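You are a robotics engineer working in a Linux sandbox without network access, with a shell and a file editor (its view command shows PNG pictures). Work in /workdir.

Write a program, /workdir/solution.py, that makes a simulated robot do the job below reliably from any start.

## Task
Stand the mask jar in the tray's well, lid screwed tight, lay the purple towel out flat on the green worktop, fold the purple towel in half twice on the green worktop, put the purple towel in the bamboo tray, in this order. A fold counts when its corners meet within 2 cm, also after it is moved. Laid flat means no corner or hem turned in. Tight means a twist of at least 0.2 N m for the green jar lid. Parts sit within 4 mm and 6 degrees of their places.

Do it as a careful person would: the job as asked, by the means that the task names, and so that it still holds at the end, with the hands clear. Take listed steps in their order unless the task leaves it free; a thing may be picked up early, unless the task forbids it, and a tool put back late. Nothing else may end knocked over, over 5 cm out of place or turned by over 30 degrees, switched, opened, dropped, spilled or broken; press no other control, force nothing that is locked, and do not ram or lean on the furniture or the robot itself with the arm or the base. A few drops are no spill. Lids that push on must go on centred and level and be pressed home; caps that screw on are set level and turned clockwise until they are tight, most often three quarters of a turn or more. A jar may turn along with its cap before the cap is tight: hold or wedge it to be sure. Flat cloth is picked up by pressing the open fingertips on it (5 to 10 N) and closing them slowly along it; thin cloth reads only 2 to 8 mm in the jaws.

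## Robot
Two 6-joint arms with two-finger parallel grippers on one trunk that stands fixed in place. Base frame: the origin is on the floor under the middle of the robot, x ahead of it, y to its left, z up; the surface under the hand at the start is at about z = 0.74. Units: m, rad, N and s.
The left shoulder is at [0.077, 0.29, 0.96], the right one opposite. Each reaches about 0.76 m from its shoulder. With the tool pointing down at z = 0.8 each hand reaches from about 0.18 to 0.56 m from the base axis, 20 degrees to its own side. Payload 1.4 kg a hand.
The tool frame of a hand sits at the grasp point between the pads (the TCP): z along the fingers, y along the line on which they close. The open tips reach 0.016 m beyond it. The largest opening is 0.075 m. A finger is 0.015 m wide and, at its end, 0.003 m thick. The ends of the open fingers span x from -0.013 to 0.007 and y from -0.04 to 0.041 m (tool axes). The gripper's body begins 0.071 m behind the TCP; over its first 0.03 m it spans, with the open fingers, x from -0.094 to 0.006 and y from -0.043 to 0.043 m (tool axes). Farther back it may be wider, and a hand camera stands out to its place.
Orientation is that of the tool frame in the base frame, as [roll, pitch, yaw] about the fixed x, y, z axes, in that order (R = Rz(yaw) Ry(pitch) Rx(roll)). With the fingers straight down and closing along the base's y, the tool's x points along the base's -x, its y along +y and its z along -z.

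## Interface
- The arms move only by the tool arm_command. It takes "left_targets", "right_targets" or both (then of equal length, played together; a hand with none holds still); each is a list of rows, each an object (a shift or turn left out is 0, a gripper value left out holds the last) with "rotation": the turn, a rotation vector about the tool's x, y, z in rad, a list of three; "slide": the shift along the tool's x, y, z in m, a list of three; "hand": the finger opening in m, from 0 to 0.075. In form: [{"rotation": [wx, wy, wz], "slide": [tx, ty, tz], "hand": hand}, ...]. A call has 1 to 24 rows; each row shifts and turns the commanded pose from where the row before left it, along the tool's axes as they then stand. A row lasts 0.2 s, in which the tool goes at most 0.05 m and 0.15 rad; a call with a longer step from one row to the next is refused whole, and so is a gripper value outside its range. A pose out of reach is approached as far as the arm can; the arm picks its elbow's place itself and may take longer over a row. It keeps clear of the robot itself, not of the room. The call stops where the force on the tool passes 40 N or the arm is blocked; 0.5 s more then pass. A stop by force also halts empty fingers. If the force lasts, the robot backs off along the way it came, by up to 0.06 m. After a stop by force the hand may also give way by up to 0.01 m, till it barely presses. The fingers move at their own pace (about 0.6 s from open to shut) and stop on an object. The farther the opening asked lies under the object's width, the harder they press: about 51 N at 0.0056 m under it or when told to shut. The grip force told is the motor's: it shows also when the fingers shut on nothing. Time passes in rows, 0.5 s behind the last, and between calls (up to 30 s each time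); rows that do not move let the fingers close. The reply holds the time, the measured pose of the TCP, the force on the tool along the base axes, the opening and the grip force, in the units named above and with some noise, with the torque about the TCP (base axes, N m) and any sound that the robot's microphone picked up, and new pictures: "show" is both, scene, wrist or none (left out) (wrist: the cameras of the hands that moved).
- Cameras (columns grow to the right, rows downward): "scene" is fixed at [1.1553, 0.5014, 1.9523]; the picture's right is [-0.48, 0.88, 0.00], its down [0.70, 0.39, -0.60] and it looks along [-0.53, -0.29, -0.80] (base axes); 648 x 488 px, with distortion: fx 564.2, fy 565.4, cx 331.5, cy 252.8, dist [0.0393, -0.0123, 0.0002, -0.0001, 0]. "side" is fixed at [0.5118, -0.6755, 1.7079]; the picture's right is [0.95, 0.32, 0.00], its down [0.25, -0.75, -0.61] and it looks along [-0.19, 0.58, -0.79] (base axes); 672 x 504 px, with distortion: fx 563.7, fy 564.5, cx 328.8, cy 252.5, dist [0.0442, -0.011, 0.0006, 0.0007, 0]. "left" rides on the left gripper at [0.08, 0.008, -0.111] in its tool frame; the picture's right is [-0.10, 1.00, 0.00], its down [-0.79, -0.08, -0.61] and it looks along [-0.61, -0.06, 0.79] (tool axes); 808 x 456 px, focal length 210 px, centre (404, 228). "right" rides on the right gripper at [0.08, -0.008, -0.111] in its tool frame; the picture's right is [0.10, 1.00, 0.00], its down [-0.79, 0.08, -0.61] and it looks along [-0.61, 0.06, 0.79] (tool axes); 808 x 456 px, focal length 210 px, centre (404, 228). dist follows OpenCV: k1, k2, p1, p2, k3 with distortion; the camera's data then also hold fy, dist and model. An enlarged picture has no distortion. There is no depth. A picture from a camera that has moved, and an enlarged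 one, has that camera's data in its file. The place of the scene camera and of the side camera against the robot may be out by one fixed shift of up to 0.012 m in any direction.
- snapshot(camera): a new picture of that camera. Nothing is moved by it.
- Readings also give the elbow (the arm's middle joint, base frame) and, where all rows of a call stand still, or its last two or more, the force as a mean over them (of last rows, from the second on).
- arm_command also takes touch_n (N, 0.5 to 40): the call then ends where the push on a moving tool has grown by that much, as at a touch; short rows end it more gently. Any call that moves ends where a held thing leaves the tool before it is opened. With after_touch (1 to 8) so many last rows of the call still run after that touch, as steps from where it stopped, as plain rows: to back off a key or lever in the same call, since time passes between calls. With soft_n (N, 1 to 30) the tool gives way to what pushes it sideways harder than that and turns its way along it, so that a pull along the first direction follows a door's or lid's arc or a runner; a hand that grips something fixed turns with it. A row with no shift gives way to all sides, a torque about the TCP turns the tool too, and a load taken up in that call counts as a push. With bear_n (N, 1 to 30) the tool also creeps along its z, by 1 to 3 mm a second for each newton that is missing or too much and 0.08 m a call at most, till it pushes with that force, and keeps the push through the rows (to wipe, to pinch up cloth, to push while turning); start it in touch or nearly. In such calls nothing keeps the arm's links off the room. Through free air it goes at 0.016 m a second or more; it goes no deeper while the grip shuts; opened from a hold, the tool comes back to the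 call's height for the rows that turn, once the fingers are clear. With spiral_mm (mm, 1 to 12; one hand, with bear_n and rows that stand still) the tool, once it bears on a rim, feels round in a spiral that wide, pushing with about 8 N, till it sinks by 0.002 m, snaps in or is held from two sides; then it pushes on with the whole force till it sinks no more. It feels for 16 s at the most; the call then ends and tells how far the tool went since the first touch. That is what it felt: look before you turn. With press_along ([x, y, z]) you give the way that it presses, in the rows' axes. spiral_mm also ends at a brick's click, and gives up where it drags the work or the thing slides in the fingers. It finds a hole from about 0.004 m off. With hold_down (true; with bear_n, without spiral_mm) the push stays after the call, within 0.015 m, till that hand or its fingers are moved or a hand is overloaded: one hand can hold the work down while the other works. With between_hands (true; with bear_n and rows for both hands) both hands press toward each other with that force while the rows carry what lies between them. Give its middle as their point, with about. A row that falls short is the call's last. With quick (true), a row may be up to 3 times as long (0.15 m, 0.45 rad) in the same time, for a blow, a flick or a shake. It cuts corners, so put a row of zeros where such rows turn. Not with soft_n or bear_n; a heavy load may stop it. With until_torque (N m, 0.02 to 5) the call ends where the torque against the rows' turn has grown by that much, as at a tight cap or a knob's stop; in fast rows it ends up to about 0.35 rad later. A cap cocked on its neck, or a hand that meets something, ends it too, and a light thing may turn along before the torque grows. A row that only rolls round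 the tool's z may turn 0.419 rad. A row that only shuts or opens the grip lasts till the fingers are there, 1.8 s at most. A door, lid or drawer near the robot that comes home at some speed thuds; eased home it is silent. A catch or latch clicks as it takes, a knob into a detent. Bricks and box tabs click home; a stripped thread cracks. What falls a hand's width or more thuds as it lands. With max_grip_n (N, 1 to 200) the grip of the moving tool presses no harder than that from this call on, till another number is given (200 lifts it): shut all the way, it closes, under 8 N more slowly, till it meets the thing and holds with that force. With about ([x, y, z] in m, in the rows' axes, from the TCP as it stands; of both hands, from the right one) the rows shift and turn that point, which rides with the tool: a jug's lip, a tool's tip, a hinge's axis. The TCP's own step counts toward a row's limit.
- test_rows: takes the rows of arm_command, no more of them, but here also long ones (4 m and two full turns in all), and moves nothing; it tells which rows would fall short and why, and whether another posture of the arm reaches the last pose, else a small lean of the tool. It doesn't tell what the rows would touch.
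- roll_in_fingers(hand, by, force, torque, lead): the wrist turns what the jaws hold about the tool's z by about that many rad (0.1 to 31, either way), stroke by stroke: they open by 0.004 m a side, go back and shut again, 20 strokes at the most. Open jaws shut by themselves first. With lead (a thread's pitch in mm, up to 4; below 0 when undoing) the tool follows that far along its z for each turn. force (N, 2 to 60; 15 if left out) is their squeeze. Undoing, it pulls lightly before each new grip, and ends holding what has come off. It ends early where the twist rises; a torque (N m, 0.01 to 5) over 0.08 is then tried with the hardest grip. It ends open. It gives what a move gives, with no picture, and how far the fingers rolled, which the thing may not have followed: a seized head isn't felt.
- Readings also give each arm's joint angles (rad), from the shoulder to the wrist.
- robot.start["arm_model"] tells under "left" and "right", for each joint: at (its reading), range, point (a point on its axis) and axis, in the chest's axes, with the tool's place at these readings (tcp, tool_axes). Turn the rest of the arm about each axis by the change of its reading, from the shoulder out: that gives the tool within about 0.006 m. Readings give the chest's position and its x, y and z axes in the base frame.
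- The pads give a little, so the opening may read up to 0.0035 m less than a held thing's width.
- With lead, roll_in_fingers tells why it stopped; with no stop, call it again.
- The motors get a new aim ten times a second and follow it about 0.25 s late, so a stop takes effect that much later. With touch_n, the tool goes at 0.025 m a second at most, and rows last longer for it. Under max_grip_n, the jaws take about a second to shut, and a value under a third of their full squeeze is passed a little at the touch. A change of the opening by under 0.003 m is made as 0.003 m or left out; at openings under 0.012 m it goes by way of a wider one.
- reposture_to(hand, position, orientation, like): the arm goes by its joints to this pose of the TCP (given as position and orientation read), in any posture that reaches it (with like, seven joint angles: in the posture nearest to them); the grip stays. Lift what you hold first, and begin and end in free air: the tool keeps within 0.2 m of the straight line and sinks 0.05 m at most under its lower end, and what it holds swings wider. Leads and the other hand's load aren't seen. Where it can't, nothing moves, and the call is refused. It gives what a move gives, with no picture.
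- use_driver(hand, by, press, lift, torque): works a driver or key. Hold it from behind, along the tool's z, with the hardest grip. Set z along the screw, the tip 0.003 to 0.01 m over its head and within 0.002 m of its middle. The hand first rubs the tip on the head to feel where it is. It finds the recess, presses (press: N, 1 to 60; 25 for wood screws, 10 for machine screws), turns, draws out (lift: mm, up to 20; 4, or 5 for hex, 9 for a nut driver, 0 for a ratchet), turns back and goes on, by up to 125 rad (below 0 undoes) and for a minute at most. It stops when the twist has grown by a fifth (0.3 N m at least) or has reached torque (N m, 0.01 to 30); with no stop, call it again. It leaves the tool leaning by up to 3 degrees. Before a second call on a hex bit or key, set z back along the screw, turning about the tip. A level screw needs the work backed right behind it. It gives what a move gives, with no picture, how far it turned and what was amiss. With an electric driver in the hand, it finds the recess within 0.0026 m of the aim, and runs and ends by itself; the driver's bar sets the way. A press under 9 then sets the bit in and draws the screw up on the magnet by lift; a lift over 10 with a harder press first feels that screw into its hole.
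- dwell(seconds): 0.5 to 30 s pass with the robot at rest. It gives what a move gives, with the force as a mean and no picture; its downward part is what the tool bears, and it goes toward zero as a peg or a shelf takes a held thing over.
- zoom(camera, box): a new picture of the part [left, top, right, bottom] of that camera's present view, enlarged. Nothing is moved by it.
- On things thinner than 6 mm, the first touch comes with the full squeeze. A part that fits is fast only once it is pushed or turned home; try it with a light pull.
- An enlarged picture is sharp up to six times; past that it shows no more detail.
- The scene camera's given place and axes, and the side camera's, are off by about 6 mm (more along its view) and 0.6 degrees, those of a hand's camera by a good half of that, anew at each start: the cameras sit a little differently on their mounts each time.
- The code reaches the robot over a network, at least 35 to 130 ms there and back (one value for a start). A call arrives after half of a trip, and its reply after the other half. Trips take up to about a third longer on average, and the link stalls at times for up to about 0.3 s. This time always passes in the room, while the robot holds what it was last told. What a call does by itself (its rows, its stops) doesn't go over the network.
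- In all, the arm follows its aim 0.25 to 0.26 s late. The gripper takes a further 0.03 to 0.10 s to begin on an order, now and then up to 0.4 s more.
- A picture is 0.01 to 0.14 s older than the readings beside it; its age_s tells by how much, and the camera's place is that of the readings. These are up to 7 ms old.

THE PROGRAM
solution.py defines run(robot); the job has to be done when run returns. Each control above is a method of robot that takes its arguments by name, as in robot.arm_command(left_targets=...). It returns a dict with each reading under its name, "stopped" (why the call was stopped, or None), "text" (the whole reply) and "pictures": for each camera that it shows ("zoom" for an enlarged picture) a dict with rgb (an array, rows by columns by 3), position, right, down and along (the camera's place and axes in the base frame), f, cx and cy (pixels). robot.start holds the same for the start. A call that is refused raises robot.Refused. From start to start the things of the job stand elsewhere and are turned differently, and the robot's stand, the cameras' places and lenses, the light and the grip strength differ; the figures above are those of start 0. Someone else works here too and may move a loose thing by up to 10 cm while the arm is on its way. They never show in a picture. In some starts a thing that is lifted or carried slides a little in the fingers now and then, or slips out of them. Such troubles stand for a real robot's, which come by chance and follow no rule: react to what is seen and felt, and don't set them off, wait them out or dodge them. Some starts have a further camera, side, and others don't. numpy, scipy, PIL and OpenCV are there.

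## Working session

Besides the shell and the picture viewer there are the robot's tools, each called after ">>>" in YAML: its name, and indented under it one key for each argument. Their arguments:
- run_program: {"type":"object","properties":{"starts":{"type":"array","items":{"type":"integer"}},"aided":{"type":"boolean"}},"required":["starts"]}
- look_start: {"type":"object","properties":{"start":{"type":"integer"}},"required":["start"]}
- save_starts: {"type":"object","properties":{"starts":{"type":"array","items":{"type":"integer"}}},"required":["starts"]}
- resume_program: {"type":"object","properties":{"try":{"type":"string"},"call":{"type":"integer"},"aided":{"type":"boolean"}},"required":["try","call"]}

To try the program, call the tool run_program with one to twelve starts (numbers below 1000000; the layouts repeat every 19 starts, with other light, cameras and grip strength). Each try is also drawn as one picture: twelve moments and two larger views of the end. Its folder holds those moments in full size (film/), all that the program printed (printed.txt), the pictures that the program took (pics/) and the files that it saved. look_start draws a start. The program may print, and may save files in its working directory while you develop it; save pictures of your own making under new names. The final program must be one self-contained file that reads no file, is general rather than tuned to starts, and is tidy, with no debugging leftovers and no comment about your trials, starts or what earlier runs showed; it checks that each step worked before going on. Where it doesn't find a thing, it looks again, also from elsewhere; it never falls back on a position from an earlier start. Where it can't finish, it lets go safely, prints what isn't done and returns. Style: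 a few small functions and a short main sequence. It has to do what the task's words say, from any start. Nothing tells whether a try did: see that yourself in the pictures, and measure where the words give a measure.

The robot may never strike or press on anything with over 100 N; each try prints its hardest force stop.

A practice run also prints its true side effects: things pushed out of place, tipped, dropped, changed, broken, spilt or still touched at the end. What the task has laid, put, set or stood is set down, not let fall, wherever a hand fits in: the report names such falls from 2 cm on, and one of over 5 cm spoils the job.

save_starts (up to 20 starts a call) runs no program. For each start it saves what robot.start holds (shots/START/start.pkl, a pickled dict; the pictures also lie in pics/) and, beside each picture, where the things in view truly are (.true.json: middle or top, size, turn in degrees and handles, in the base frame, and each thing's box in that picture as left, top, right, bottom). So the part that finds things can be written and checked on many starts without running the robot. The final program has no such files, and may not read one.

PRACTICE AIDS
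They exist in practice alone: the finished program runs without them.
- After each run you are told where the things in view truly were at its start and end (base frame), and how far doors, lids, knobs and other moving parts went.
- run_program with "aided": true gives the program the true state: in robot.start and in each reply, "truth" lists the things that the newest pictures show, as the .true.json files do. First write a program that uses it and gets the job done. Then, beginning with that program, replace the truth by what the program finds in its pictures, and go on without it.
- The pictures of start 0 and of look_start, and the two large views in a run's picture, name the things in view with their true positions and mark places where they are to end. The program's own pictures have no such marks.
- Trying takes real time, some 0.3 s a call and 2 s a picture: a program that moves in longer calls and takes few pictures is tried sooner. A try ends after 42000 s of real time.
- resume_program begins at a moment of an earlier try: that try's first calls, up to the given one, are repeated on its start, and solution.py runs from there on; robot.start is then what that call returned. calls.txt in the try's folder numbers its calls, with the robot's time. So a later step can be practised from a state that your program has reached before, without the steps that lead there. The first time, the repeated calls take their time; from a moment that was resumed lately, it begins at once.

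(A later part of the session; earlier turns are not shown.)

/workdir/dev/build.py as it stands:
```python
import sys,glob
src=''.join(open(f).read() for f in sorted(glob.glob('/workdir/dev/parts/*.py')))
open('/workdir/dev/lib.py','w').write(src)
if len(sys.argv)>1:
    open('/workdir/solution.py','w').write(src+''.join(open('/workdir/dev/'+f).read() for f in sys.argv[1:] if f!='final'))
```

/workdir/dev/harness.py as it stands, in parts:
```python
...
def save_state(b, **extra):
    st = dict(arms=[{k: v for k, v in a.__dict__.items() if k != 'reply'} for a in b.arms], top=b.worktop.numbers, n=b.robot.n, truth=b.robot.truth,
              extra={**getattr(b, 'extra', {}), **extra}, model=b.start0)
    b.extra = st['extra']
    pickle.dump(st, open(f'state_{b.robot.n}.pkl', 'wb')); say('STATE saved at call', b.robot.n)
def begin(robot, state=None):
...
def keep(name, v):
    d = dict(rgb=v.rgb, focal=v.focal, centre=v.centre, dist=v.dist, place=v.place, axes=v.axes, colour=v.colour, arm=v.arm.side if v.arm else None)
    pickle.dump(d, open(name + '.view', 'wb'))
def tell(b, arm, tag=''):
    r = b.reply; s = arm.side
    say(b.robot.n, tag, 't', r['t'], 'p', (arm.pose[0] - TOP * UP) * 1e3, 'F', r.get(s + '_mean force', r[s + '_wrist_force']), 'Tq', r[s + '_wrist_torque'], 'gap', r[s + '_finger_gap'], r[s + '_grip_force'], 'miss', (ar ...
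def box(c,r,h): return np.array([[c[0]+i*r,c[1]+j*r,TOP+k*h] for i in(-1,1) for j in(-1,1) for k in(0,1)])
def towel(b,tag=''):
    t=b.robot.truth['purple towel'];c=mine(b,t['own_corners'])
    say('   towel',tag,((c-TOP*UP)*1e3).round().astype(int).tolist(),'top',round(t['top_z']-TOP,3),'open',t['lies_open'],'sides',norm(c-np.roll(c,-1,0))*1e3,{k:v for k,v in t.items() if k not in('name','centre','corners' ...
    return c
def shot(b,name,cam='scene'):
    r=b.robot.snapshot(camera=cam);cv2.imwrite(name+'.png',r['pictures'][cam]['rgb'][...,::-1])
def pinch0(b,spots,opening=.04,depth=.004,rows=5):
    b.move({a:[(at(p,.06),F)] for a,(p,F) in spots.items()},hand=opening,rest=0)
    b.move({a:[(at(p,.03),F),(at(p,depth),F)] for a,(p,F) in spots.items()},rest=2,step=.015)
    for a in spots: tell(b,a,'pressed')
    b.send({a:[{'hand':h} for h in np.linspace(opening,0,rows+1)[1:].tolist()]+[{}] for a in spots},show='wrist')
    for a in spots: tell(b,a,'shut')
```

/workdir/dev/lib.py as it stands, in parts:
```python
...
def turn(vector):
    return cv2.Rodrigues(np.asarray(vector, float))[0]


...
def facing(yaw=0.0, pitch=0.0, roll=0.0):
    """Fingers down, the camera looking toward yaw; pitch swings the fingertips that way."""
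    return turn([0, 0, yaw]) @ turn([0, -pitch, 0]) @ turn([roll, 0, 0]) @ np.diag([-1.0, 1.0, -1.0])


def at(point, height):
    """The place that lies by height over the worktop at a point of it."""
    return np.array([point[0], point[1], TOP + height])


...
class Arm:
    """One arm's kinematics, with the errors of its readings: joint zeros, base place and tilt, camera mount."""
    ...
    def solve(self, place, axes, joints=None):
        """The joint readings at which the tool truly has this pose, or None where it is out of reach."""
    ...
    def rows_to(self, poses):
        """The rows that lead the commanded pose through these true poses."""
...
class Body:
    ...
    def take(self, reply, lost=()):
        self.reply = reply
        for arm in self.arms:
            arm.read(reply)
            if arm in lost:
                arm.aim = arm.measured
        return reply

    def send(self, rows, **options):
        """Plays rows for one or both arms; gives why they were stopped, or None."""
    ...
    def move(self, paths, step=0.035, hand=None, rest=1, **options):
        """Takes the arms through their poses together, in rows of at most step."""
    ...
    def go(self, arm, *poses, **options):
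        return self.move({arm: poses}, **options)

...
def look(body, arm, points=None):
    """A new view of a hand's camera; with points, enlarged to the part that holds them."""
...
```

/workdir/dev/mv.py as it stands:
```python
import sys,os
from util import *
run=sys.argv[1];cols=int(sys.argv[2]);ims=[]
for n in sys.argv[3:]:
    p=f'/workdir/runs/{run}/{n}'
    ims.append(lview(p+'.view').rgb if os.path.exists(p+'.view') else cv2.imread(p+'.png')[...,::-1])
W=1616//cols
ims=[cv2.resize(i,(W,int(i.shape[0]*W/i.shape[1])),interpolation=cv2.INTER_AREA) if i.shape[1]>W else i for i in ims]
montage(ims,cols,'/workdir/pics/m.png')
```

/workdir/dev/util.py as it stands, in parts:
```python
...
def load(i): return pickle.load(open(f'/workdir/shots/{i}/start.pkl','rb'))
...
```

View /workdir/pics/m.png

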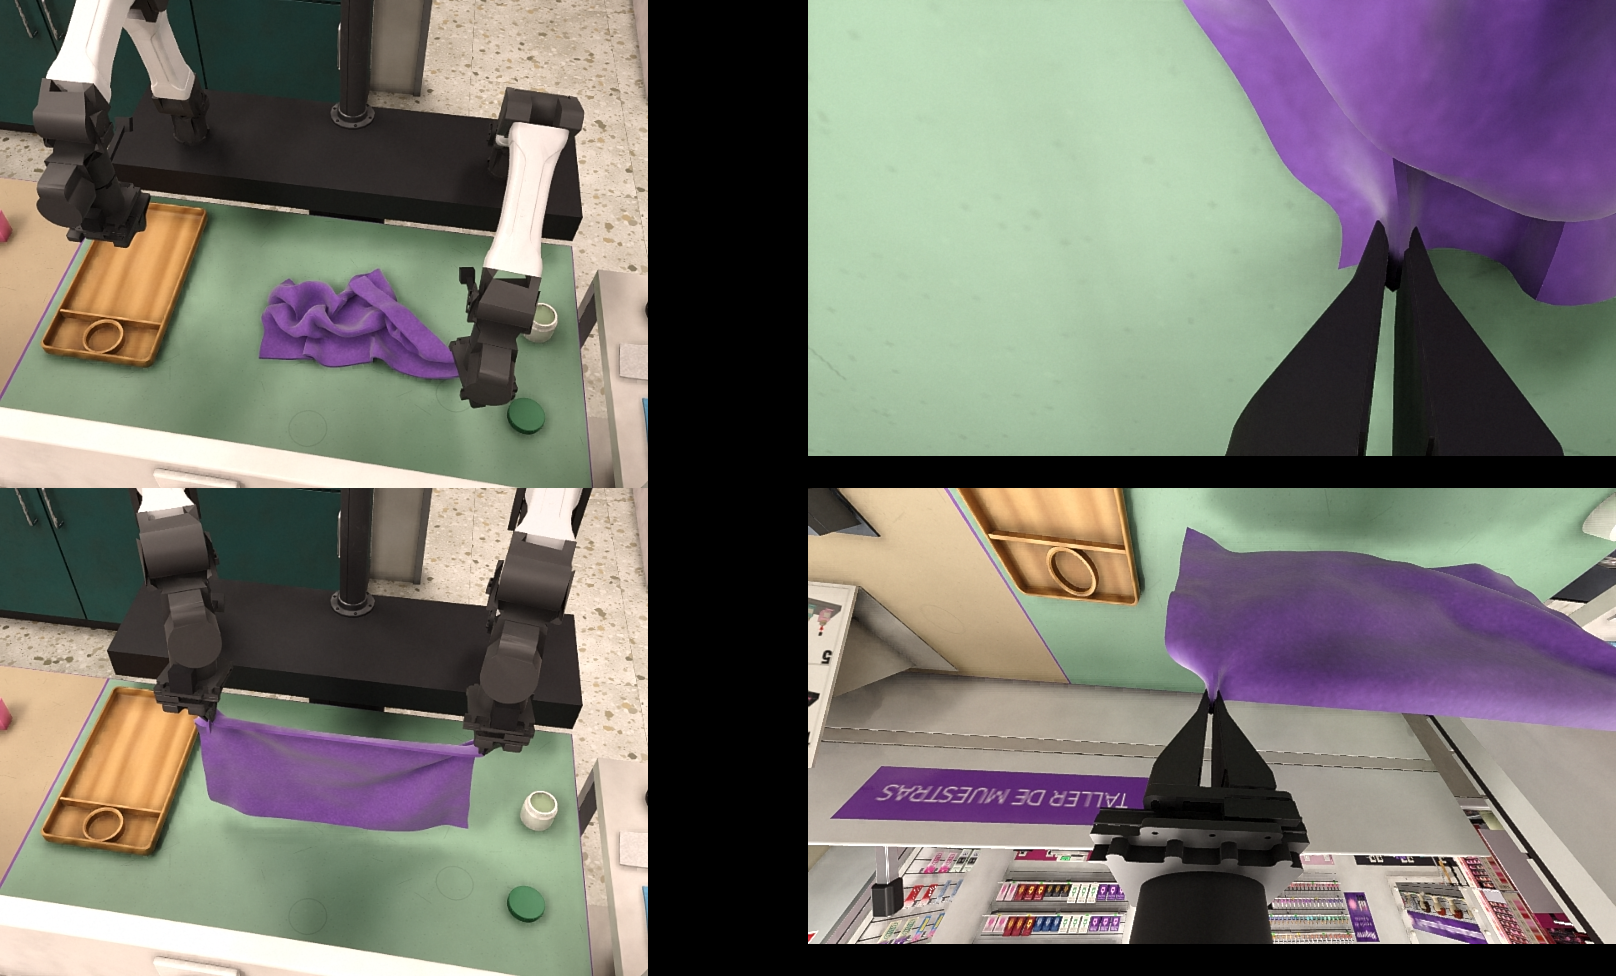

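```bash
cd /workdir/dev; cat > reach.py <<'EOF'
from lib import *
from util import load
st=load(13);L=Arm('left',st)
print('limits',L.limits.round(2).tolist());print(L.points.round(3).tolist(),L.tool[0])
for h in (.0,.1,.2,.3,.35):
  for pitch in (0,.2,.4,.6,.9):
    out=[]
    for rel in (0,np.pi/2,-np.pi/2):
        ok=[r for r in np.arange(.05,.8,.005) if L.solve(at([.077+r,.29],h),turn([0,-pitch,0])@facing(rel)) is not None]
        out.append((round(min(ok),3),round(max(ok),3)) if ok else None)
    print(h,pitch,out)
EOF
python3 reach.py 2>&1 | sed 's/np.float64//g'
cat > exp10.py <<'EOF'
def run(robot):
    b=begin(robot,'/workdir/runs/010_start13/state_31.pkl');L,R=b.arms
    w=.375;yc=.05
    def both(*path,**k):
        return b.move({a:[(at([x,yc+a.sign*w/2],h),facing(0,p)) for x,h,p in path] for a in b.arms},**k)
    both((.27,.29,.1),rest=3,step=.025);shot(b,'s1');towel(b)
    both((.29,.25,.1),(.39,.17,.1),rest=1,step=.025);shot(b,'s2');towel(b)
    both((.48,.06,.1),(.52,.035,.1),rest=1,step=.025);shot(b,'s3');towel(b)
    both((.52,.012,.1),rest=1,step=.015);tell(b,L);tell(b,R)
    b.send({a:[{'hand':.05}] for a in b.arms});tell(b,L);tell(b,R);shot(b,'s4');towel(b)
    both((.52,.1,.1),(.45,.25,.1),rest=1);shot(b,'s5');towel(b)
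    keep('t2',look(b,R))
    save_state(b)
EOF
python3 build.py harness.py exp10.py
```

```text
limits [[-2.58, 3.02], [-1.54, 2.06], [0.03, 3.05], [-1.54, 1.54], [0.03, 3.11], [-2.06, 2.06]]
[[0.06, 0.3, 0.919], [0.076, 0.312, 0.96], [0.096, 0.326, 1.223], [0.299, 0.475, 1.221], [0.331, 0.498, 1.148], [0.3, 0.476, 1.112]] [0.2552 0.4768 0.9811]
0.0 0 [((0.05), (0.47)), ((0.085), (0.515)), ((0.075), (0.515))]
0.0 0.2 [((0.095), (0.52)), ((0.135), (0.565)), ((0.125), (0.56))]
0.0 0.4 [((0.145), (0.57)), ((0.18), (0.61)), ((0.175), (0.61))]
0.0 0.6 [((0.19), (0.615)), ((0.22), (0.65)), ((0.215), (0.65))]
0.0 0.9 [((0.245), (0.675)), ((0.3), (0.7)), ((0.295), (0.7))]
0.1 0 [((0.05), (0.46)), ((0.05), (0.5)), ((0.05), (0.5))]
0.1 0.2 [((0.05), (0.505)), ((0.05), (0.55)), ((0.05), (0.55))]
0.1 0.4 [((0.05), (0.555)), ((0.05), (0.6)), ((0.05), (0.6))]
0.1 0.6 [((0.075), (0.605)), ((0.05), (0.645)), ((0.05), (0.645))]
0.1 0.9 [((0.225), (0.675)), ((0.06), (0.705)), ((0.05), (0.7))]
0.2 0 [((0.05), (0.405)), ((0.05), (0.45)), ((0.05), (0.445))]
0.2 0.2 [((0.05), (0.47)), ((0.05), (0.515)), ((0.05), (0.515))]
0.2 0.4 [((0.05), (0.52)), ((0.06), (0.57)), ((0.05), (0.565))]
0.2 0.6 [((0.05), (0.575)), ((0.085), (0.62)), ((0.075), (0.62))]
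0.2 0.9 [((0.08), (0.65)), ((0.115), (0.69)), ((0.1), (0.685))]
0.3 0 [None, None, None]
0.3 0.2 [((0.11), (0.375)), ((0.135), (0.43)), ((0.135), (0.425))]
0.3 0.4 [((0.07), (0.46)), ((0.105), (0.51)), ((0.105), (0.51))]
0.3 0.6 [((0.06), (0.52)), ((0.105), (0.57)), ((0.105), (0.57))]
0.3 0.9 [((0.05), (0.605)), ((0.125), (0.65)), ((0.125), (0.65))]
0.35 0 [None, None, None]
0.35 0.2 [None, None, None]
0.35 0.4 [((0.13), (0.395)), ((0.15), (0.46)), ((0.15), (0.46))]
0.35 0.6 [((0.085), (0.475)), ((0.12), (0.535)), ((0.125), (0.53))]
0.35 0.9 [((0.05), (0.57)), ((0.13), (0.62)), ((0.135), (0.62))]
```

>>> resume_program:
  try: "runs/010_start13"
  call: 31
  aided: true

```text
start 13: the program ran to its end; ended at 63 s after 12 calls; force stops 0; side effects: none; picture: runs/011_start13/film.png
truly, at the start (base frame, m): mask jar middle [0.328, 0.376, 0.764], turned -78.0 degrees; green jar lid middle [0.495, 0.354, 0.747], turned 57.0 degrees; purple towel middle [0.368, 0.01, 0.766], its own corners [[0.296, -0.061, 0.743], [0.461, -0.083, 0.743], [0.45, 0.109, 0.743], [0.284, -0.035, 0.769]], 26% lying open; green worktop top [0.435, -0.012, 0.74], turned -90.0 degrees; tray top [0.301, -0.348, 0.745], turned -90.0 degrees; compact lid middle [0.305, 0.57, 0.814], turned to -0.0 degrees (shut 0.0, open 115.0); blush compact middle [0.305, 0.57, 0.805], turned -90.0 degrees; tester wipe middle [0.404, 0.517, 0.804], its own corners [[0.373, 0.55, 0.803], [0.375, 0.49, 0.803], [0.435, 0.484, 0.803], [0.433, 0.544, 0.803]], 100% lying open; stray mascara middle [0.395, 0.63, 0.86], turned 0.0 degrees; tester brush middle [0.338, 0.687, 0.808], turned 86.0 degrees; bamboo tray middle [0.337, -0.348, 0.753], turned -90.0 degrees; tester brush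 middle [0.338, 0.727, 0.808], turned 86.0 degrees; glass cloth middle [0.538, 0.588, 0.803], its own corners [[0.459, 0.66, 0.804], [0.467, 0.512, 0.803], [0.614, 0.517, 0.803], [0.606, 0.665, 0.803]], 100% lying open
truly, at the end (base frame, m): mask jar middle [0.328, 0.376, 0.764], turned -78.0 degrees; green jar lid middle [0.495, 0.354, 0.747], turned 57.0 degrees; purple towel middle [0.401, 0.037, 0.744], its own corners [[0.336, -0.17, 0.743], [0.54, -0.167, 0.744], [0.543, 0.24, 0.752], [0.275, 0.257, 0.743]], 92% lying open; green worktop top [0.435, -0.012, 0.74], turned -90.0 degrees; tray top [0.301, -0.348, 0.745], turned -90.0 degrees; tester wipe middle [0.404, 0.517, 0.804], its own corners [[0.373, 0.55, 0.803], [0.375, 0.49, 0.803], [0.435, 0.484, 0.803], [0.433, 0.544, 0.803]], 100% lying open; bamboo tray middle [0.337, -0.348, 0.753], turned -90.0 degrees; polish shaker plug middle [0.792, -0.04, 1.04], turned 90.0 degrees; polish shaker cord middle [0.834, -0.032, 0.952]; gel brush middle [0.854, -0.2, 1.001], turned -64.0 degrees; gel nail lamp plug middle [0.792, -0.34, 1.04], turned 90.0 degrees; compact lid middle [0.305, 0.57, 0.814], turned to -0.0 degrees (shut 0.0, open 115.0); glass cloth middle [0.538, 0.588, 0.803], its own corners [[0.459, 0.66, 0.804], [0.467, 0.512, 0.803], [0.614, 0.517, 0.803], [0.606, 0.665, 0.803]], 100% lying open; blush compact middle [0.305, 0.57, 0.805], turned -90.0 degrees; brush pot middle [0.87, -0.2, 0.965], turned 0.0 degrees; stray mascara middle [0.395, 0.63, 0.86], turned 0.0 degrees
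truly, parts that move: compact lid turns from 0 (shut) to 115 (open) degrees: -0 at the start, -0 to -0 on the way, -0 at the end
```

```bash
cd /workdir/dev; cat ../runs/011_start13/dev.txt | cut -c1-400; python3 mv.py 011_start13 3 s1 s2 s3 s4 s5 t2
```

```text
   towel  [[273, -169, 29], [288, -136, 253], [291, 233, 281], [251, 253, 48]] top 0.287 open 0.16 sides [226.9 370.1 237.3 423.1] {}
   towel  [[283, -175, 3], [401, -137, 135], [405, 235, 163], [260, 254, 3]] top 0.169 open 0.54 sides [181.1 373.1 216.8 429.7] {}
   towel  [[330, -171, 3], [533, -142, 3], [539, 234, 30], [271, 256, 3]] top 0.035 open 0.89 sides [205.1 377.  270.3 431.2] {}
38  t 58.9 p [522.7 234.5  22.9] F [1.3, -0.6, 4.2] Tq [-0.02, 0.01, 0.07] gap 0.0043 17.3 miss [ 2.8 -2.9 10.8]
38  t 58.9 p [ 521.4 -134.9   21.9] F [2.2, 1.4, 4.8] Tq [0.0, 0.02, -0.03] gap 0.0034 59.7 miss [ 1.4  2.6 10.1]
39  t 60.5 p [522.8 233.6  24.6] F [-1.82, -0.19, 0.3] Tq [0.01, 0.0, -0.01] gap 0.0502 0.1 miss [ 2.9 -3.8 12.5]
39  t 60.5 p [ 521.3 -134.3   23.7] F [3.2, 1.4, 0.34] Tq [-0.01, 0.02, -0.02] gap 0.0496 0.1 miss [ 1.4  3.2 11.9]
   towel  [[331, -171, 3], [533, -166, 3], [535, 222, 15], [271, 256, 3]] top 0.024 open 0.9 sides [202.1 388.2 266.5 431.3] {}
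   towel  [[331, -171, 3], [535, -168, 4], [539, 239, 12], [271, 256, 3]] top 0.024 open 0.92 sides [204.  407.1 268.7 431.3] {}
STATE saved at call 43
```

View /workdir/pics/m.png

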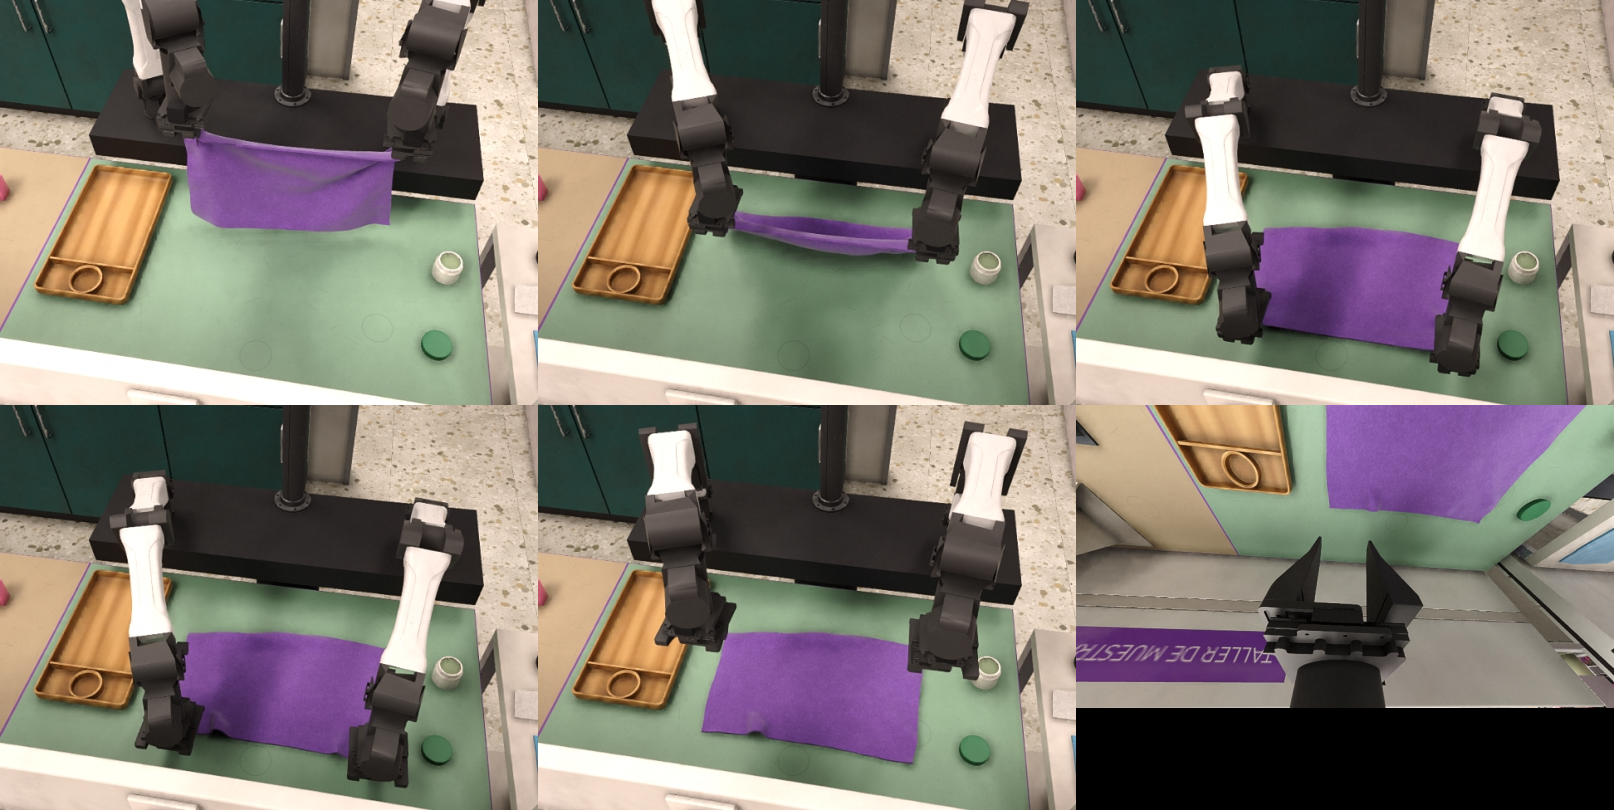

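```bash
cd /workdir/dev; cat > exp11.py <<'EOF'
def run(robot):
    b=begin(robot,'/workdir/runs/010_start13/state_31.pkl');L,R=b.arms
    w=.375;yc=.05
    def both(*path,**k):
        return b.move({a:[(at([x,yc+a.sign*w/2],h),facing(0,p)) for x,h,p in path] for a in b.arms},**k)
    paths=[([(.3,.265,.25),(.36,.22,.25),(.5,.06,.25),(.54,.035,.25)],.025),
           ([(.3,.265,.25),(.36,.22,.25),(.5,.06,.25),(.54,.035,.25)],.048),
           ([(.27,.24,.25),(.45,.06,.25),(.54,.035,.25)],.048),
           ([(.34,.25,.3),(.42,.2,.3),(.54,.035,.3)],.048),
           ([(.25,.22,.25),(.40,.06,.25),(.54,.035,.25)],.03)]
    for i,(path,step) in enumerate(paths):
        both((.42,.3,.4),(.21,.3,.3),rest=4,step=.04);shot(b,f'a{i}');towel(b,'hang')
        both(*path,rest=1,step=step);shot(b,f's{i}');towel(b,'laid');tell(b,L);tell(b,R);save_state(b)
EOF
python3 build.py harness.py exp11.py
```

```text
(no output)
```

>>> resume_program:
  try: "runs/010_start13"
  call: 31
  aided: true

```text
start 13: the program ran to its end; ended at 88 s after 20 calls; force stops 0; side effects: fa towel is still touched; picture: runs/012_start13/film.png
truly, at the start (base frame, m): mask jar middle [0.328, 0.376, 0.764], turned -78.0 degrees; green jar lid middle [0.495, 0.354, 0.747], turned 57.0 degrees; purple towel middle [0.368, 0.01, 0.766], its own corners [[0.296, -0.061, 0.743], [0.461, -0.083, 0.743], [0.45, 0.109, 0.743], [0.284, -0.035, 0.769]], 26% lying open; green worktop top [0.435, -0.012, 0.74], turned -90.0 degrees; tray top [0.301, -0.348, 0.745], turned -90.0 degrees; compact lid middle [0.305, 0.57, 0.814], turned to -0.0 degrees (shut 0.0, open 115.0); blush compact middle [0.305, 0.57, 0.805], turned -90.0 degrees; tester wipe middle [0.404, 0.517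, 0.804], its own corners [[0.373, 0.55, 0.803], [0.375, 0.49, 0.803], [0.435, 0.484, 0.803], [0.433, 0.544, 0.803]], 100% lying open; stray mascara middle [0.395, 0.63, 0.86], turned 0.0 degrees; tester brush middle [0.338, 0.687, 0.808], turned 86.0 degrees; bamboo tray middle [0.337, -0.348, 0.753], turned -90.0 degrees; tester brush middle [0.338, 0.727, 0.808], turned 86.0 degrees; glass cloth middle [0.538, 0.588, 0.803], its own corners [[0.459, 0.66, 0.804], [0.467, 0.512, 0.803], [0.614, 0.517, 0.803], [0.606, 0.665, 0.803]], 100% lying open
truly, at the end (base frame, m): mask jar middle [0.328, 0.376, 0.764], turned -78.0 degrees; green jar lid middle [0.495, 0.354, 0.747], turned 57.0 degrees; purple towel middle [0.421, 0.036, 0.745], its own corners [[0.288, -0.181, 0.743], [0.562, -0.144, 0.745], [0.562, 0.234, 0.771], [0.294, 0.257, 0.743]], 97% lying open; green worktop top [0.435, -0.012, 0.74], turned -90.0 degrees; tray top [0.301, -0.348, 0.745], turned -90.0 degrees; bamboo tray middle [0.337, -0.348, 0.753], turned -90.0 degrees; tester wipe middle [0.404, 0.517, 0.804], its own corners [[0.373, 0.55, 0.803], [0.375, 0.49, 0.803], [0.435, 0.484, 0.803], [0.433, 0.544, 0.803]], 100% lying open; polish shaker cord middle [0.834, -0.032, 0.952]; glass cloth middle [0.538, 0.588, 0.803], its own corners [[0.459, 0.66, 0.804], [0.467, 0.512, 0.803], [0.614, 0.517, 0.803], [0.606, 0.665, 0.803]], 100% lying open; finished work tray middle [0.865, 0.28, 0.942], turned 90.0 degrees; polish shaker plug middle [0.792, -0.04, 1.04], turned 90.0 degrees; brush pot middle [0.87, -0.2, 0.965], turned 0.0 degrees; gel brush middle [0.854, -0.2, 1.001], turned -64.0 degrees; blush compact middle [0.305, 0.57, 0.805], turned -90.0 degrees; compact lid middle [0.305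, 0.57, 0.814], turned to -0.0 degrees (shut 0.0, open 115.0); gel nail lamp plug middle [0.792, -0.34, 1.04], turned 90.0 degrees
truly, parts that move: compact lid turns from 0 (shut) to 115 (open) degrees: -0 at the start, -0 to -0 on the way, -0 at the end
```

```bash
cd /workdir/dev; cat ../runs/012_start13/dev.txt | cut -c1-400; python3 mv.py 012_start13 4 a0 a1 a2 s0 s1 s2 s3 s4
```

```text
   towel hang [[193, -177, 39], [232, -137, 268], [230, 233, 296], [178, 250, 55]] top 0.299 open 0.17 sides [235.7 371.1 247.1 427.6] {}
   towel laid [[289, -180, 3], [556, -143, 6], [558, 235, 29], [291, 256, 3]] top 0.037 open 0.93 sides [269.6 378.7 269.1 436. ] {}
35  t 57.3 p [540.5 235.4  36.2] F [-3.0, 0.4, -1.6] Tq [0.01, -0.04, 0.01] gap 0.0043 16.9 miss [ 0.5 -2.1  1.2]
35  t 57.3 p [ 540.9 -134.9   39.5] F [-5.7, -1.8, -0.1] Tq [-0.02, -0.06, -0.07] gap 0.0034 60.1 miss [0.9 2.6 4.5]
STATE saved at call 35
   towel hang [[192, -180, 42], [234, -135, 266], [231, 233, 295], [167, 251, 55]] top 0.299 open 0.22 sides [232.3 369.2 249.  432. ] {}
   towel laid [[289, -184, 3], [557, -144, 6], [555, 233, 30], [288, 252, 3]] top 0.037 open 0.94 sides [271.  377.8 269.  436. ] {}
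39  t 64.7 p [537.9 234.8  36.5] F [-3.3, 0.5, 0.8] Tq [0.01, 0.0, 0.08] gap 0.0043 16.9 miss [-2.1 -2.7  1.5]
39  t 64.7 p [ 541.5 -135.5   38.9] F [-7.3, -2.0, 0.8] Tq [0.06, -0.02, -0.1] gap 0.0034 60.1 miss [1.6 2.  3.9]
STATE saved at call 39
   towel hang [[195, -182, 44], [231, -135, 268], [233, 233, 293], [176, 250, 52]] top 0.301 open 0.22 sides [231.7 368.8 248.2 432.5] {}
   towel laid [[283, -183, 6], [556, -145, 5], [557, 233, 29], [290, 254, 3]] top 0.036 open 0.95 sides [275.6 378.8 269.1 437.1] {}
43  t 71.9 p [539.3 234.7  35.4] F [-7.9, 1.3, 0.0] Tq [-0.02, -0.01, 0.0] gap 0.0043 17.3 miss [-0.7 -2.8  0.4]
43  t 71.9 p [ 540.6 -136.3   37.4] F [-7.8, -1.6, 0.6] Tq [0.02, -0.01, -0.04] gap 0.0034 59.8 miss [0.6 1.2 2.5]
STATE saved at call 43
   towel hang [[191, -180, 45], [230, -135, 269], [231, 234, 296], [167, 252, 56]] top 0.303 open 0.21 sides [231.8 370.  249.  432.9] {}
   towel laid [[281, -179, 6], [556, -145, 6], [559, 234, 31], [310, 242, 3]] top 0.036 open 0.97 sides [277.1 379.8 250.7 421.9] {}
47  t 79.1 p [540.9 234.8  36.3] F [-4.2, -0.3, -0.1] Tq [-0.06, 0.01, 0.06] gap 0.0043 17.2 miss [ 0.9 -2.7  1.3]
47  t 79.1 p [ 538.8 -136.4   38. ] F [-4.5, -0.5, 0.8] Tq [0.01, -0.04, -0.05] gap 0.0034 60.2 miss [-1.2  1.1  3.1]
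STATE saved at call 47
   towel hang [[185, -179, 44], [231, -135, 268], [231, 234, 294], [171, 251, 55]] top 0.301 open 0.23 sides [232.9 369.9 247.  430.4] {}
   towel laid [[283, -182, 3], [557, -145, 5], [558, 233, 31], [290, 256, 3]] top 0.037 open 0.97 sides [276.5 378.9 270.4 438. ] {}
51  t 87.5 p [540.  234.   37.9] F [-3.6, 0.4, -0.1] Tq [0.01, -0.02, 0.08] gap 0.0043 17.2 miss [ 0.  -3.5  2.9]
51  t 87.5 p [ 540.9 -136.6   38.3] F [-4.5, -1.0, -0.2] Tq [-0.01, -0.01, -0.04] gap 0.0034 60.6 miss [0.9 0.9 3.3]
STATE saved at call 51
```

View /workdir/pics/m.png

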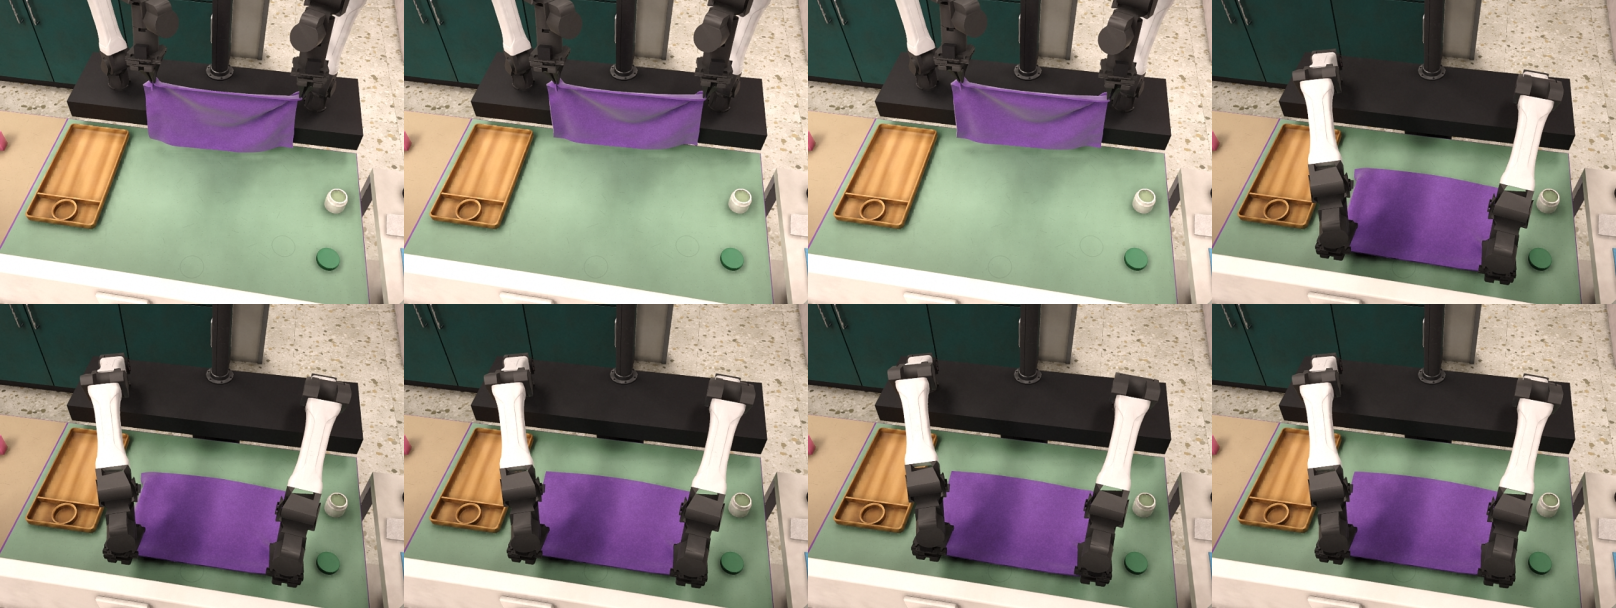

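```bash
cd /workdir/dev; cat > exp12.py <<'EOF'
def run(robot):
    b=begin(robot,'/workdir/runs/012_start13/state_51.pkl');L,R=b.arms
    w=.375;yc=.05
    def both(*path,**k):
        return b.move({a:[(at([x,yc+a.sign*w/2],h),facing(0,p)) for x,h,p in path] for a in b.arms},**k)
    both((.53,.03,.05),(.53,.008,.05),step=.015,rest=1);tell(b,L);tell(b,R)
    rows={a:a.rows_to([(at([.53,yc+a.sign*(w/2+g/2)],.008),facing(0,.05)) for g in(.015,.03,.045,.06)]) for a in b.arms}
    for a in rows:
        for r,g in zip(rows[a],(.015,.03,.045,.06)): r['hand']=g
    b.send(rows);shot(b,'s0');towel(b);w+=.06
    both((.53,.08,.05),(.36,.25,.05),rest=2);shot(b,'s1');c=towel(b);keep('t1',look(b,R));keep('t2',look(b,L))
    save_state(b)
    near={R:c[0,:2],L:c[3,:2]};far={R:c[1,:2],L:c[2,:2]}
    ins=lambda a:np.array([.014,-a.sign*.03])
    pinch0(b,{a:(near[a]+ins(a),facing(0,0)) for a in b.arms},opening=.045,depth=0,rows=1);towel(b)
    for a in b.arms: keep('p'+a.side,look(b,a,box(near[a],.06,.02)))
    save_state(b)
    def arc(s,h,p): return {a:[(at((1-si)*(near[a]+ins(a))+si*(far[a]+ins(a)*[-1,1]),hi),facing(0,pi)) for si,hi,pi in zip(s,h,p)] for a in b.arms}
    b.move(arc([0,.05,.2,.5],[.03,.06,.11,.135],[0,0,0,0]),step=.025,rest=1);shot(b,'s2');towel(b);tell(b,L);tell(b,R)
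    b.move(arc([.75,.93,1],[.11,.06,.035],[0,0,0]),step=.025,rest=1);shot(b,'s3');towel(b);tell(b,L);tell(b,R)
    for a in b.arms: keep('q'+a.side,look(b,a,box(far[a],.06,.02)))
    b.send({a:[{'hand':.05}] for a in b.arms});shot(b,'s4');towel(b)
    b.move(arc([1,.7],[.1,.2],[0,0]),rest=2);shot(b,'s5');towel(b)
    for a in b.arms: keep('r'+a.side,look(b,a,box(far[a]-[.05,0],.12,.02)))
    save_state(b)
EOF
python3 build.py harness.py exp12.py
```

```text
(no output)
```

>>> resume_program:
  try: "runs/012_start13"
  call: 51
  aided: true

```text
start 13: the program ran to its end; ended at 112 s after 30 calls; force stops 0; side effects: fa towel is still touched; picture: runs/013_start13/film.png
truly, at the start (base frame, m): mask jar middle [0.328, 0.376, 0.764], turned -78.0 degrees; green jar lid middle [0.495, 0.354, 0.747], turned 57.0 degrees; purple towel middle [0.368, 0.01, 0.766], its own corners [[0.296, -0.061, 0.743], [0.461, -0.083, 0.743], [0.45, 0.109, 0.743], [0.284, -0.035, 0.769]], 26% lying open; green worktop top [0.435, -0.012, 0.74], turned -90.0 degrees; tray top [0.301, -0.348, 0.745], turned -90.0 degrees; compact lid middle [0.305, 0.57, 0.814], turned to -0.0 degrees (shut 0.0, open 115.0); blush compact middle [0.305, 0.57, 0.805], turned -90.0 degrees; tester wipe middle [0.404, 0.517, 0.804], its own corners [[0.373, 0.55, 0.803], [0.375, 0.49, 0.803], [0.435, 0.484, 0.803], [0.433, 0.544, 0.803]], 100% lying open; stray mascara middle [0.395, 0.63, 0.86], turned 0.0 degrees; tester brush middle [0.338, 0.687, 0.808], turned 86.0 degrees; bamboo tray middle [0.337, -0.348, 0.753], turned -90.0 degrees; tester brush middle [0.338, 0.727, 0.808], turned 86.0 degrees; glass cloth middle [0.538, 0.588, 0.803], its own corners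 [[0.459, 0.66, 0.804], [0.467, 0.512, 0.803], [0.614, 0.517, 0.803], [0.606, 0.665, 0.803]], 100% lying open
truly, at the end (base frame, m): mask jar middle [0.328, 0.376, 0.764], turned -78.0 degrees; green jar lid middle [0.495, 0.354, 0.747], turned 57.0 degrees; purple towel middle [0.515, 0.024, 0.748], its own corners [[0.503, -0.171, 0.754], [0.551, -0.192, 0.743], [0.56, 0.239, 0.745], [0.532, 0.232, 0.755]], 43% lying open; green worktop top [0.435, -0.012, 0.74], turned -90.0 degrees; tray top [0.301, -0.348, 0.745], turned -90.0 degrees; bamboo tray middle [0.337, -0.348, 0.753], turned -90.0 degrees; tester wipe middle [0.404, 0.517, 0.804], its own corners [[0.373, 0.55, 0.803], [0.375, 0.49, 0.803], [0.435, 0.484, 0.803], [0.433, 0.544, 0.803]], 100% lying open; finished work tray middle [0.865, 0.28, 0.942], turned 90.0 degrees; polish shaker cord middle [0.834, -0.032, 0.952]; glass cloth middle [0.538, 0.588, 0.803], its own corners [[0.459, 0.66, 0.804], [0.467, 0.512, 0.803], [0.614, 0.517, 0.803], [0.606, 0.665, 0.803]], 100% lying open; brush pot middle [0.87, -0.2, 0.965], turned 0.0 degrees; polish shaker plug middle [0.792, -0.04, 1.04], turned 90.0 degrees; gel brush middle [0.854, -0.2, 1.001], turned -64.0 degrees; gel nail lamp plug middle [0.792, -0.34, 1.04], turned 90.0 degrees; blush compact middle [0.305, 0.57, 0.805], turned -90.0 degrees; compact lid middle [0.305, 0.57, 0.814], turned to -0.0 degrees (shut 0.0, open 115.0)
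truly, parts that move: compact lid turns from 0 (shut) to 115 (open) degrees: -0 at the start, -0 to -0 on the way, -0 at the end
```

```bash
cd /workdir/dev; cat ../runs/013_start13/dev.txt | cut -c1-400; python3 mv.py 013_start13 3 s1 s2 s5 pleft qleft rleft pright qright rright
```

```text
52  t 89.1 p [533.5 233.4  23. ] F [4.9, -0.7, 2.4] Tq [0.03, 0.06, -0.02] gap 0.0043 16.7 miss [ 3.5 -4.  15. ]
52  t 89.1 p [ 535.5 -135.    22.6] F [3.3, 2.6, 4.2] Tq [-0.07, 0.05, -0.05] gap 0.0034 59.9 miss [ 5.5  2.4 14.9]
   towel  [[275, -182, 3], [546, -194, 2], [547, 241, 3], [290, 255, 3]] top 0.022 open 0.98 sides [271.3 435.  257.4 437.2] {}
   towel  [[275, -181, 3], [548, -189, 4], [558, 237, 9], [290, 256, 3]] top 0.011 open 0.99 sides [273.1 426.1 268.7 437.2] {}
STATE saved at call 58
60 pressed t 97.8 p [305.5 225.8  19.3] F [-2.71, 2.03, 19.27] Tq [-0.1, -0.09, 0.05] gap 0.0446 0.1 miss [ 1.7 -0.3 19.3]
60 pressed t 97.8 p [ 292.4 -150.7   18.6] F [-1.39, -2.18, 16.73] Tq [0.04, 0.03, -0.02] gap 0.0453 0.0 miss [ 3.3 -0.  18.7]
61 shut t 103.6 p [306.  220.9  19.5] F [-1.07, 0.58, 17.47] Tq [0.01, 0.05, 0.04] gap 0.0084 7.6 miss [ 2.2 -5.2 19.4]
61 shut t 103.6 p [ 294.4 -137.9   19. ] F [-0.48, 0.34, 13.73] Tq [0.0, 0.07, -0.05] gap 0.0053 12.6 miss [ 5.2 12.8 19.4]
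   towel  [[279, -140, 2], [545, -190, 4], [558, 237, 9], [290, 234, 2]] top 0.018 open 0.94 sides [270.7 427.2 268.1 374.1] {}
STATE saved at call 65
   towel  [[396, -147, 115], [545, -191, 4], [556, 238, 9], [416, 222, 104]] top 0.131 open 0.55 sides [190.9 429.1 169.9 369.7] {}
67  t 106.9 p [422.7 209.1 136. ] F [-5.2, 1.6, -0.9] Tq [-0.04, -0.03, 0.04] gap 0.0034 42.7 miss [-1.1 -7.5  1. ]
67  t 106.9 p [ 411.2 -147.4  135.3] F [-3.6, -1.0, 0.2] Tq [0.09, 0.01, -0.01] gap 0.005 11.6 miss [-0.7  7.7  0.6]
  ! 68 arm_command ["left hand out of reach, approached as far as the arm can: row 8 (row 8: the arm can't take that pose from this posture; short by 0.007 m and 0.0 rad)"]
   towel  [[506, -153, 17], [548, -191, 4], [556, 238, 9], [531, 217, 14]] top 0.033 open 0.42 sides [ 58.1 429.1  33.  370.8] {}
69  t 109.2 p [539.7 202.3  42.5] F [-1.5, -0.4, 1.6] Tq [0.0, -0.04, 0.03] gap 0.0034 42.9 miss [-4.1 -4.6  7.5]
69  t 109.2 p [ 532.7 -153.6   38.5] F [-3.6, 0.7, 1.8] Tq [0.05, -0.04, -0.01] gap 0.005 11.4 miss [-1.6  5.6  3.7]
   towel  [[498, -172, 14], [546, -193, 3], [556, 238, 5], [528, 231, 15]] top 0.028 open 0.43 sides [ 53.5 431.1  30.5 404. ] {}
  ! 76 arm_command ["left hand out of reach, approached as far as the arm can: row 1 (row 1: the arm can't take that pose from this posture; short by 0.011 m and 0.0 rad)", "right hand out of reach, approached as far as the arm can: row 1 (row 1: the arm can't take that pose from this posture; short by 0.034 m and 0.0 rad)"]
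   towel  [[498, -172, 14], [546, -193, 3], [556, 238, 5], [528, 231, 15]] top 0.028 open 0.43 sides [ 53.5 431.1  30.5 404. ] {}
STATE saved at call 81
```

View /workdir/pics/m.png

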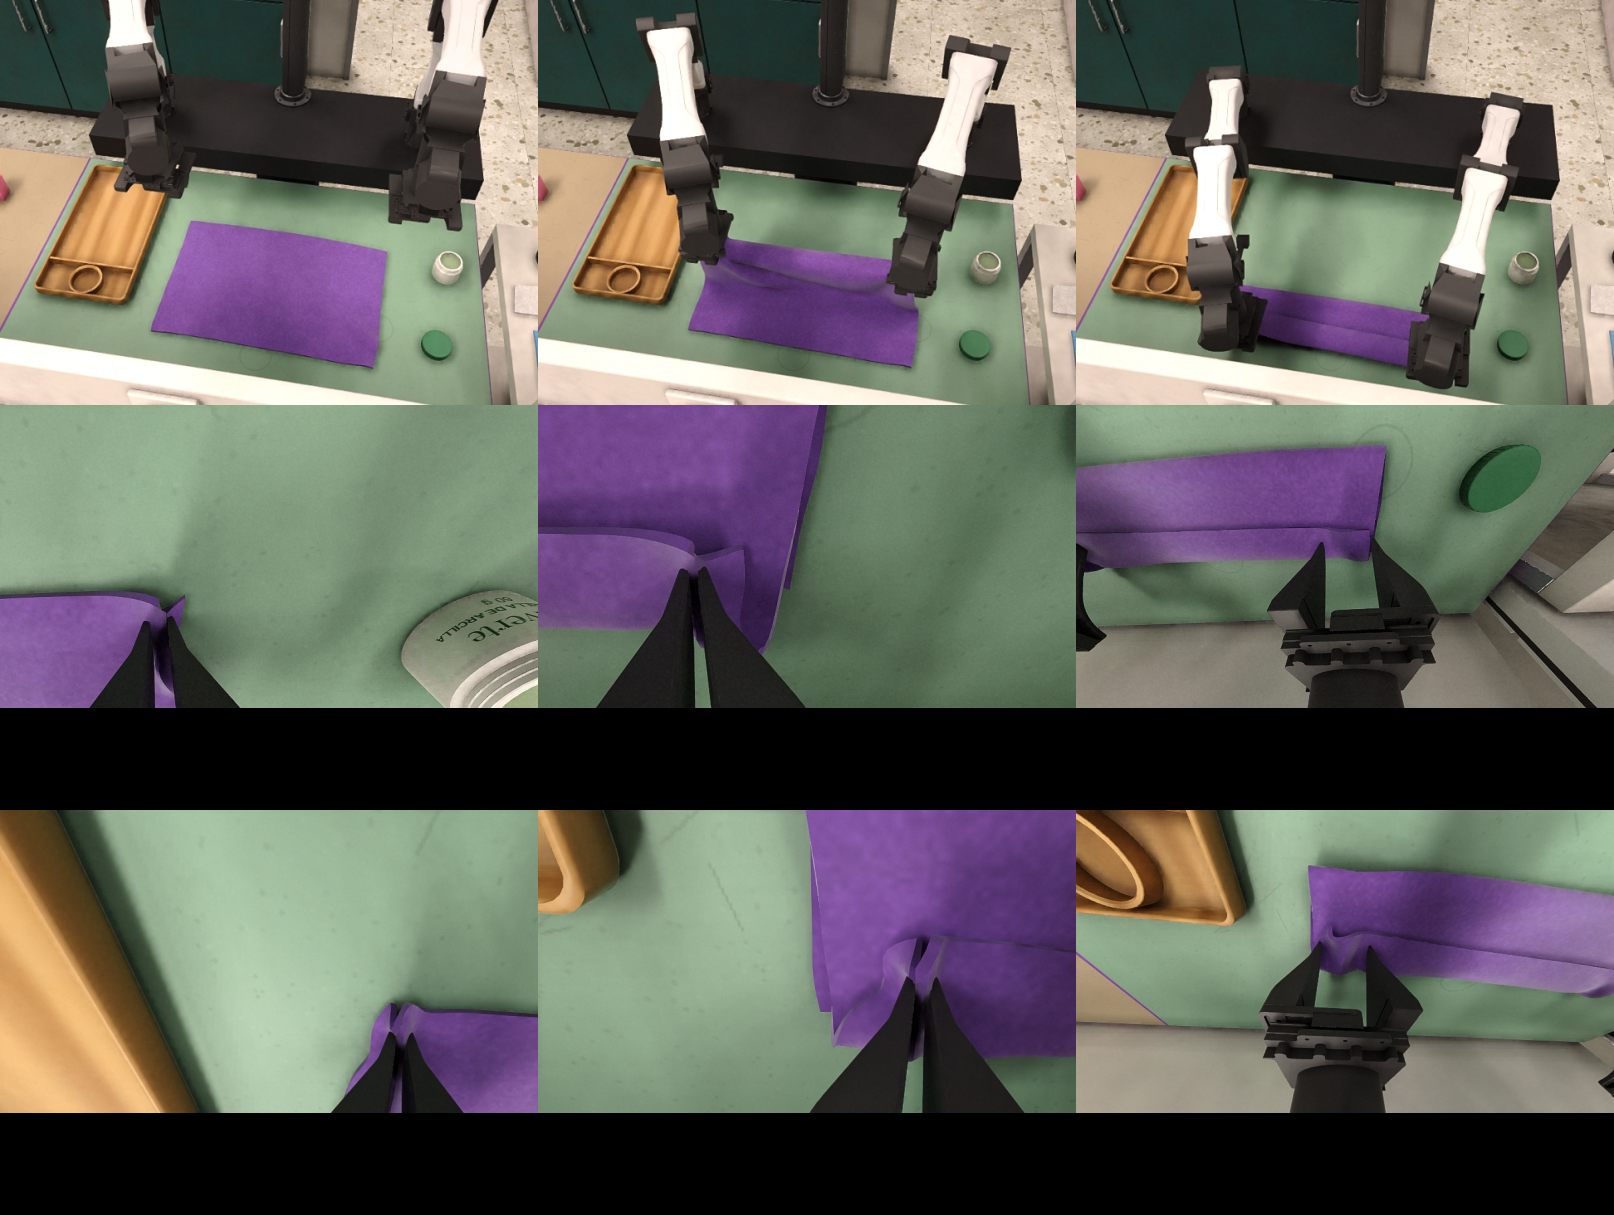

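```bash
cd /workdir/dev; cat > exp13.py <<'EOF'
def run(robot):
    b=begin(robot,'/workdir/runs/013_start13/state_81.pkl');L,R=b.arms
    for a in b.arms: a.aim=a.measured
    b.move({L:[(at([.36,.25],.15),facing())],R:[(at([.36,-.2],.15),facing())]},rest=2)
    for a in b.arms:
        b.take(b.robot.reposture_to(hand=a.side,position=a.aim[0].tolist(),orientation=Rotation.from_matrix(a.aim[1]).as_euler('xyz').tolist()))
    shot(b,'s0');c=towel(b)
    for i,(y,opening,depth,opt) in enumerate([(.13,.04,.004,{}),(.02,.06,.004,dict(max_grip_n=40))]):
        p=np.array([.455,y]);F=facing(0,0)
        b.go(L,(at(p,.06),F),hand=opening,rest=0);b.go(L,(at(p,.04),F),(at(p,depth),F),step=.015,rest=1);tell(b,L,'pressed')
        b.send({L:[{'hand':0}]},**opt);tell(b,L,'shut')
        b.send({L:[{}]});tell(b,L,'wait')
        b.go(L,(at(p,.04),F),step=.015);tell(b,L,'up')
        b.go(L,(at(p,.12),F),step=.025);tell(b,L,'up');shot(b,f's{i+1}');towel(b)
        b.go(R,(at(p+[0,-.13],.07),facing(np.pi/2,.75)),rest=2);keep(f'side{i}',look(b,R))
        b.go(R,(at([.36,-.2],.15),facing()))
        b.go(L,(at(p,.025),F),step=.025);b.send({L:[{'hand':.05}]});b.go(L,(at(p,.08),F));shot(b,f'e{i+1}');towel(b)
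EOF
python3 build.py harness.py exp13.py
```

```text
(no output)
```

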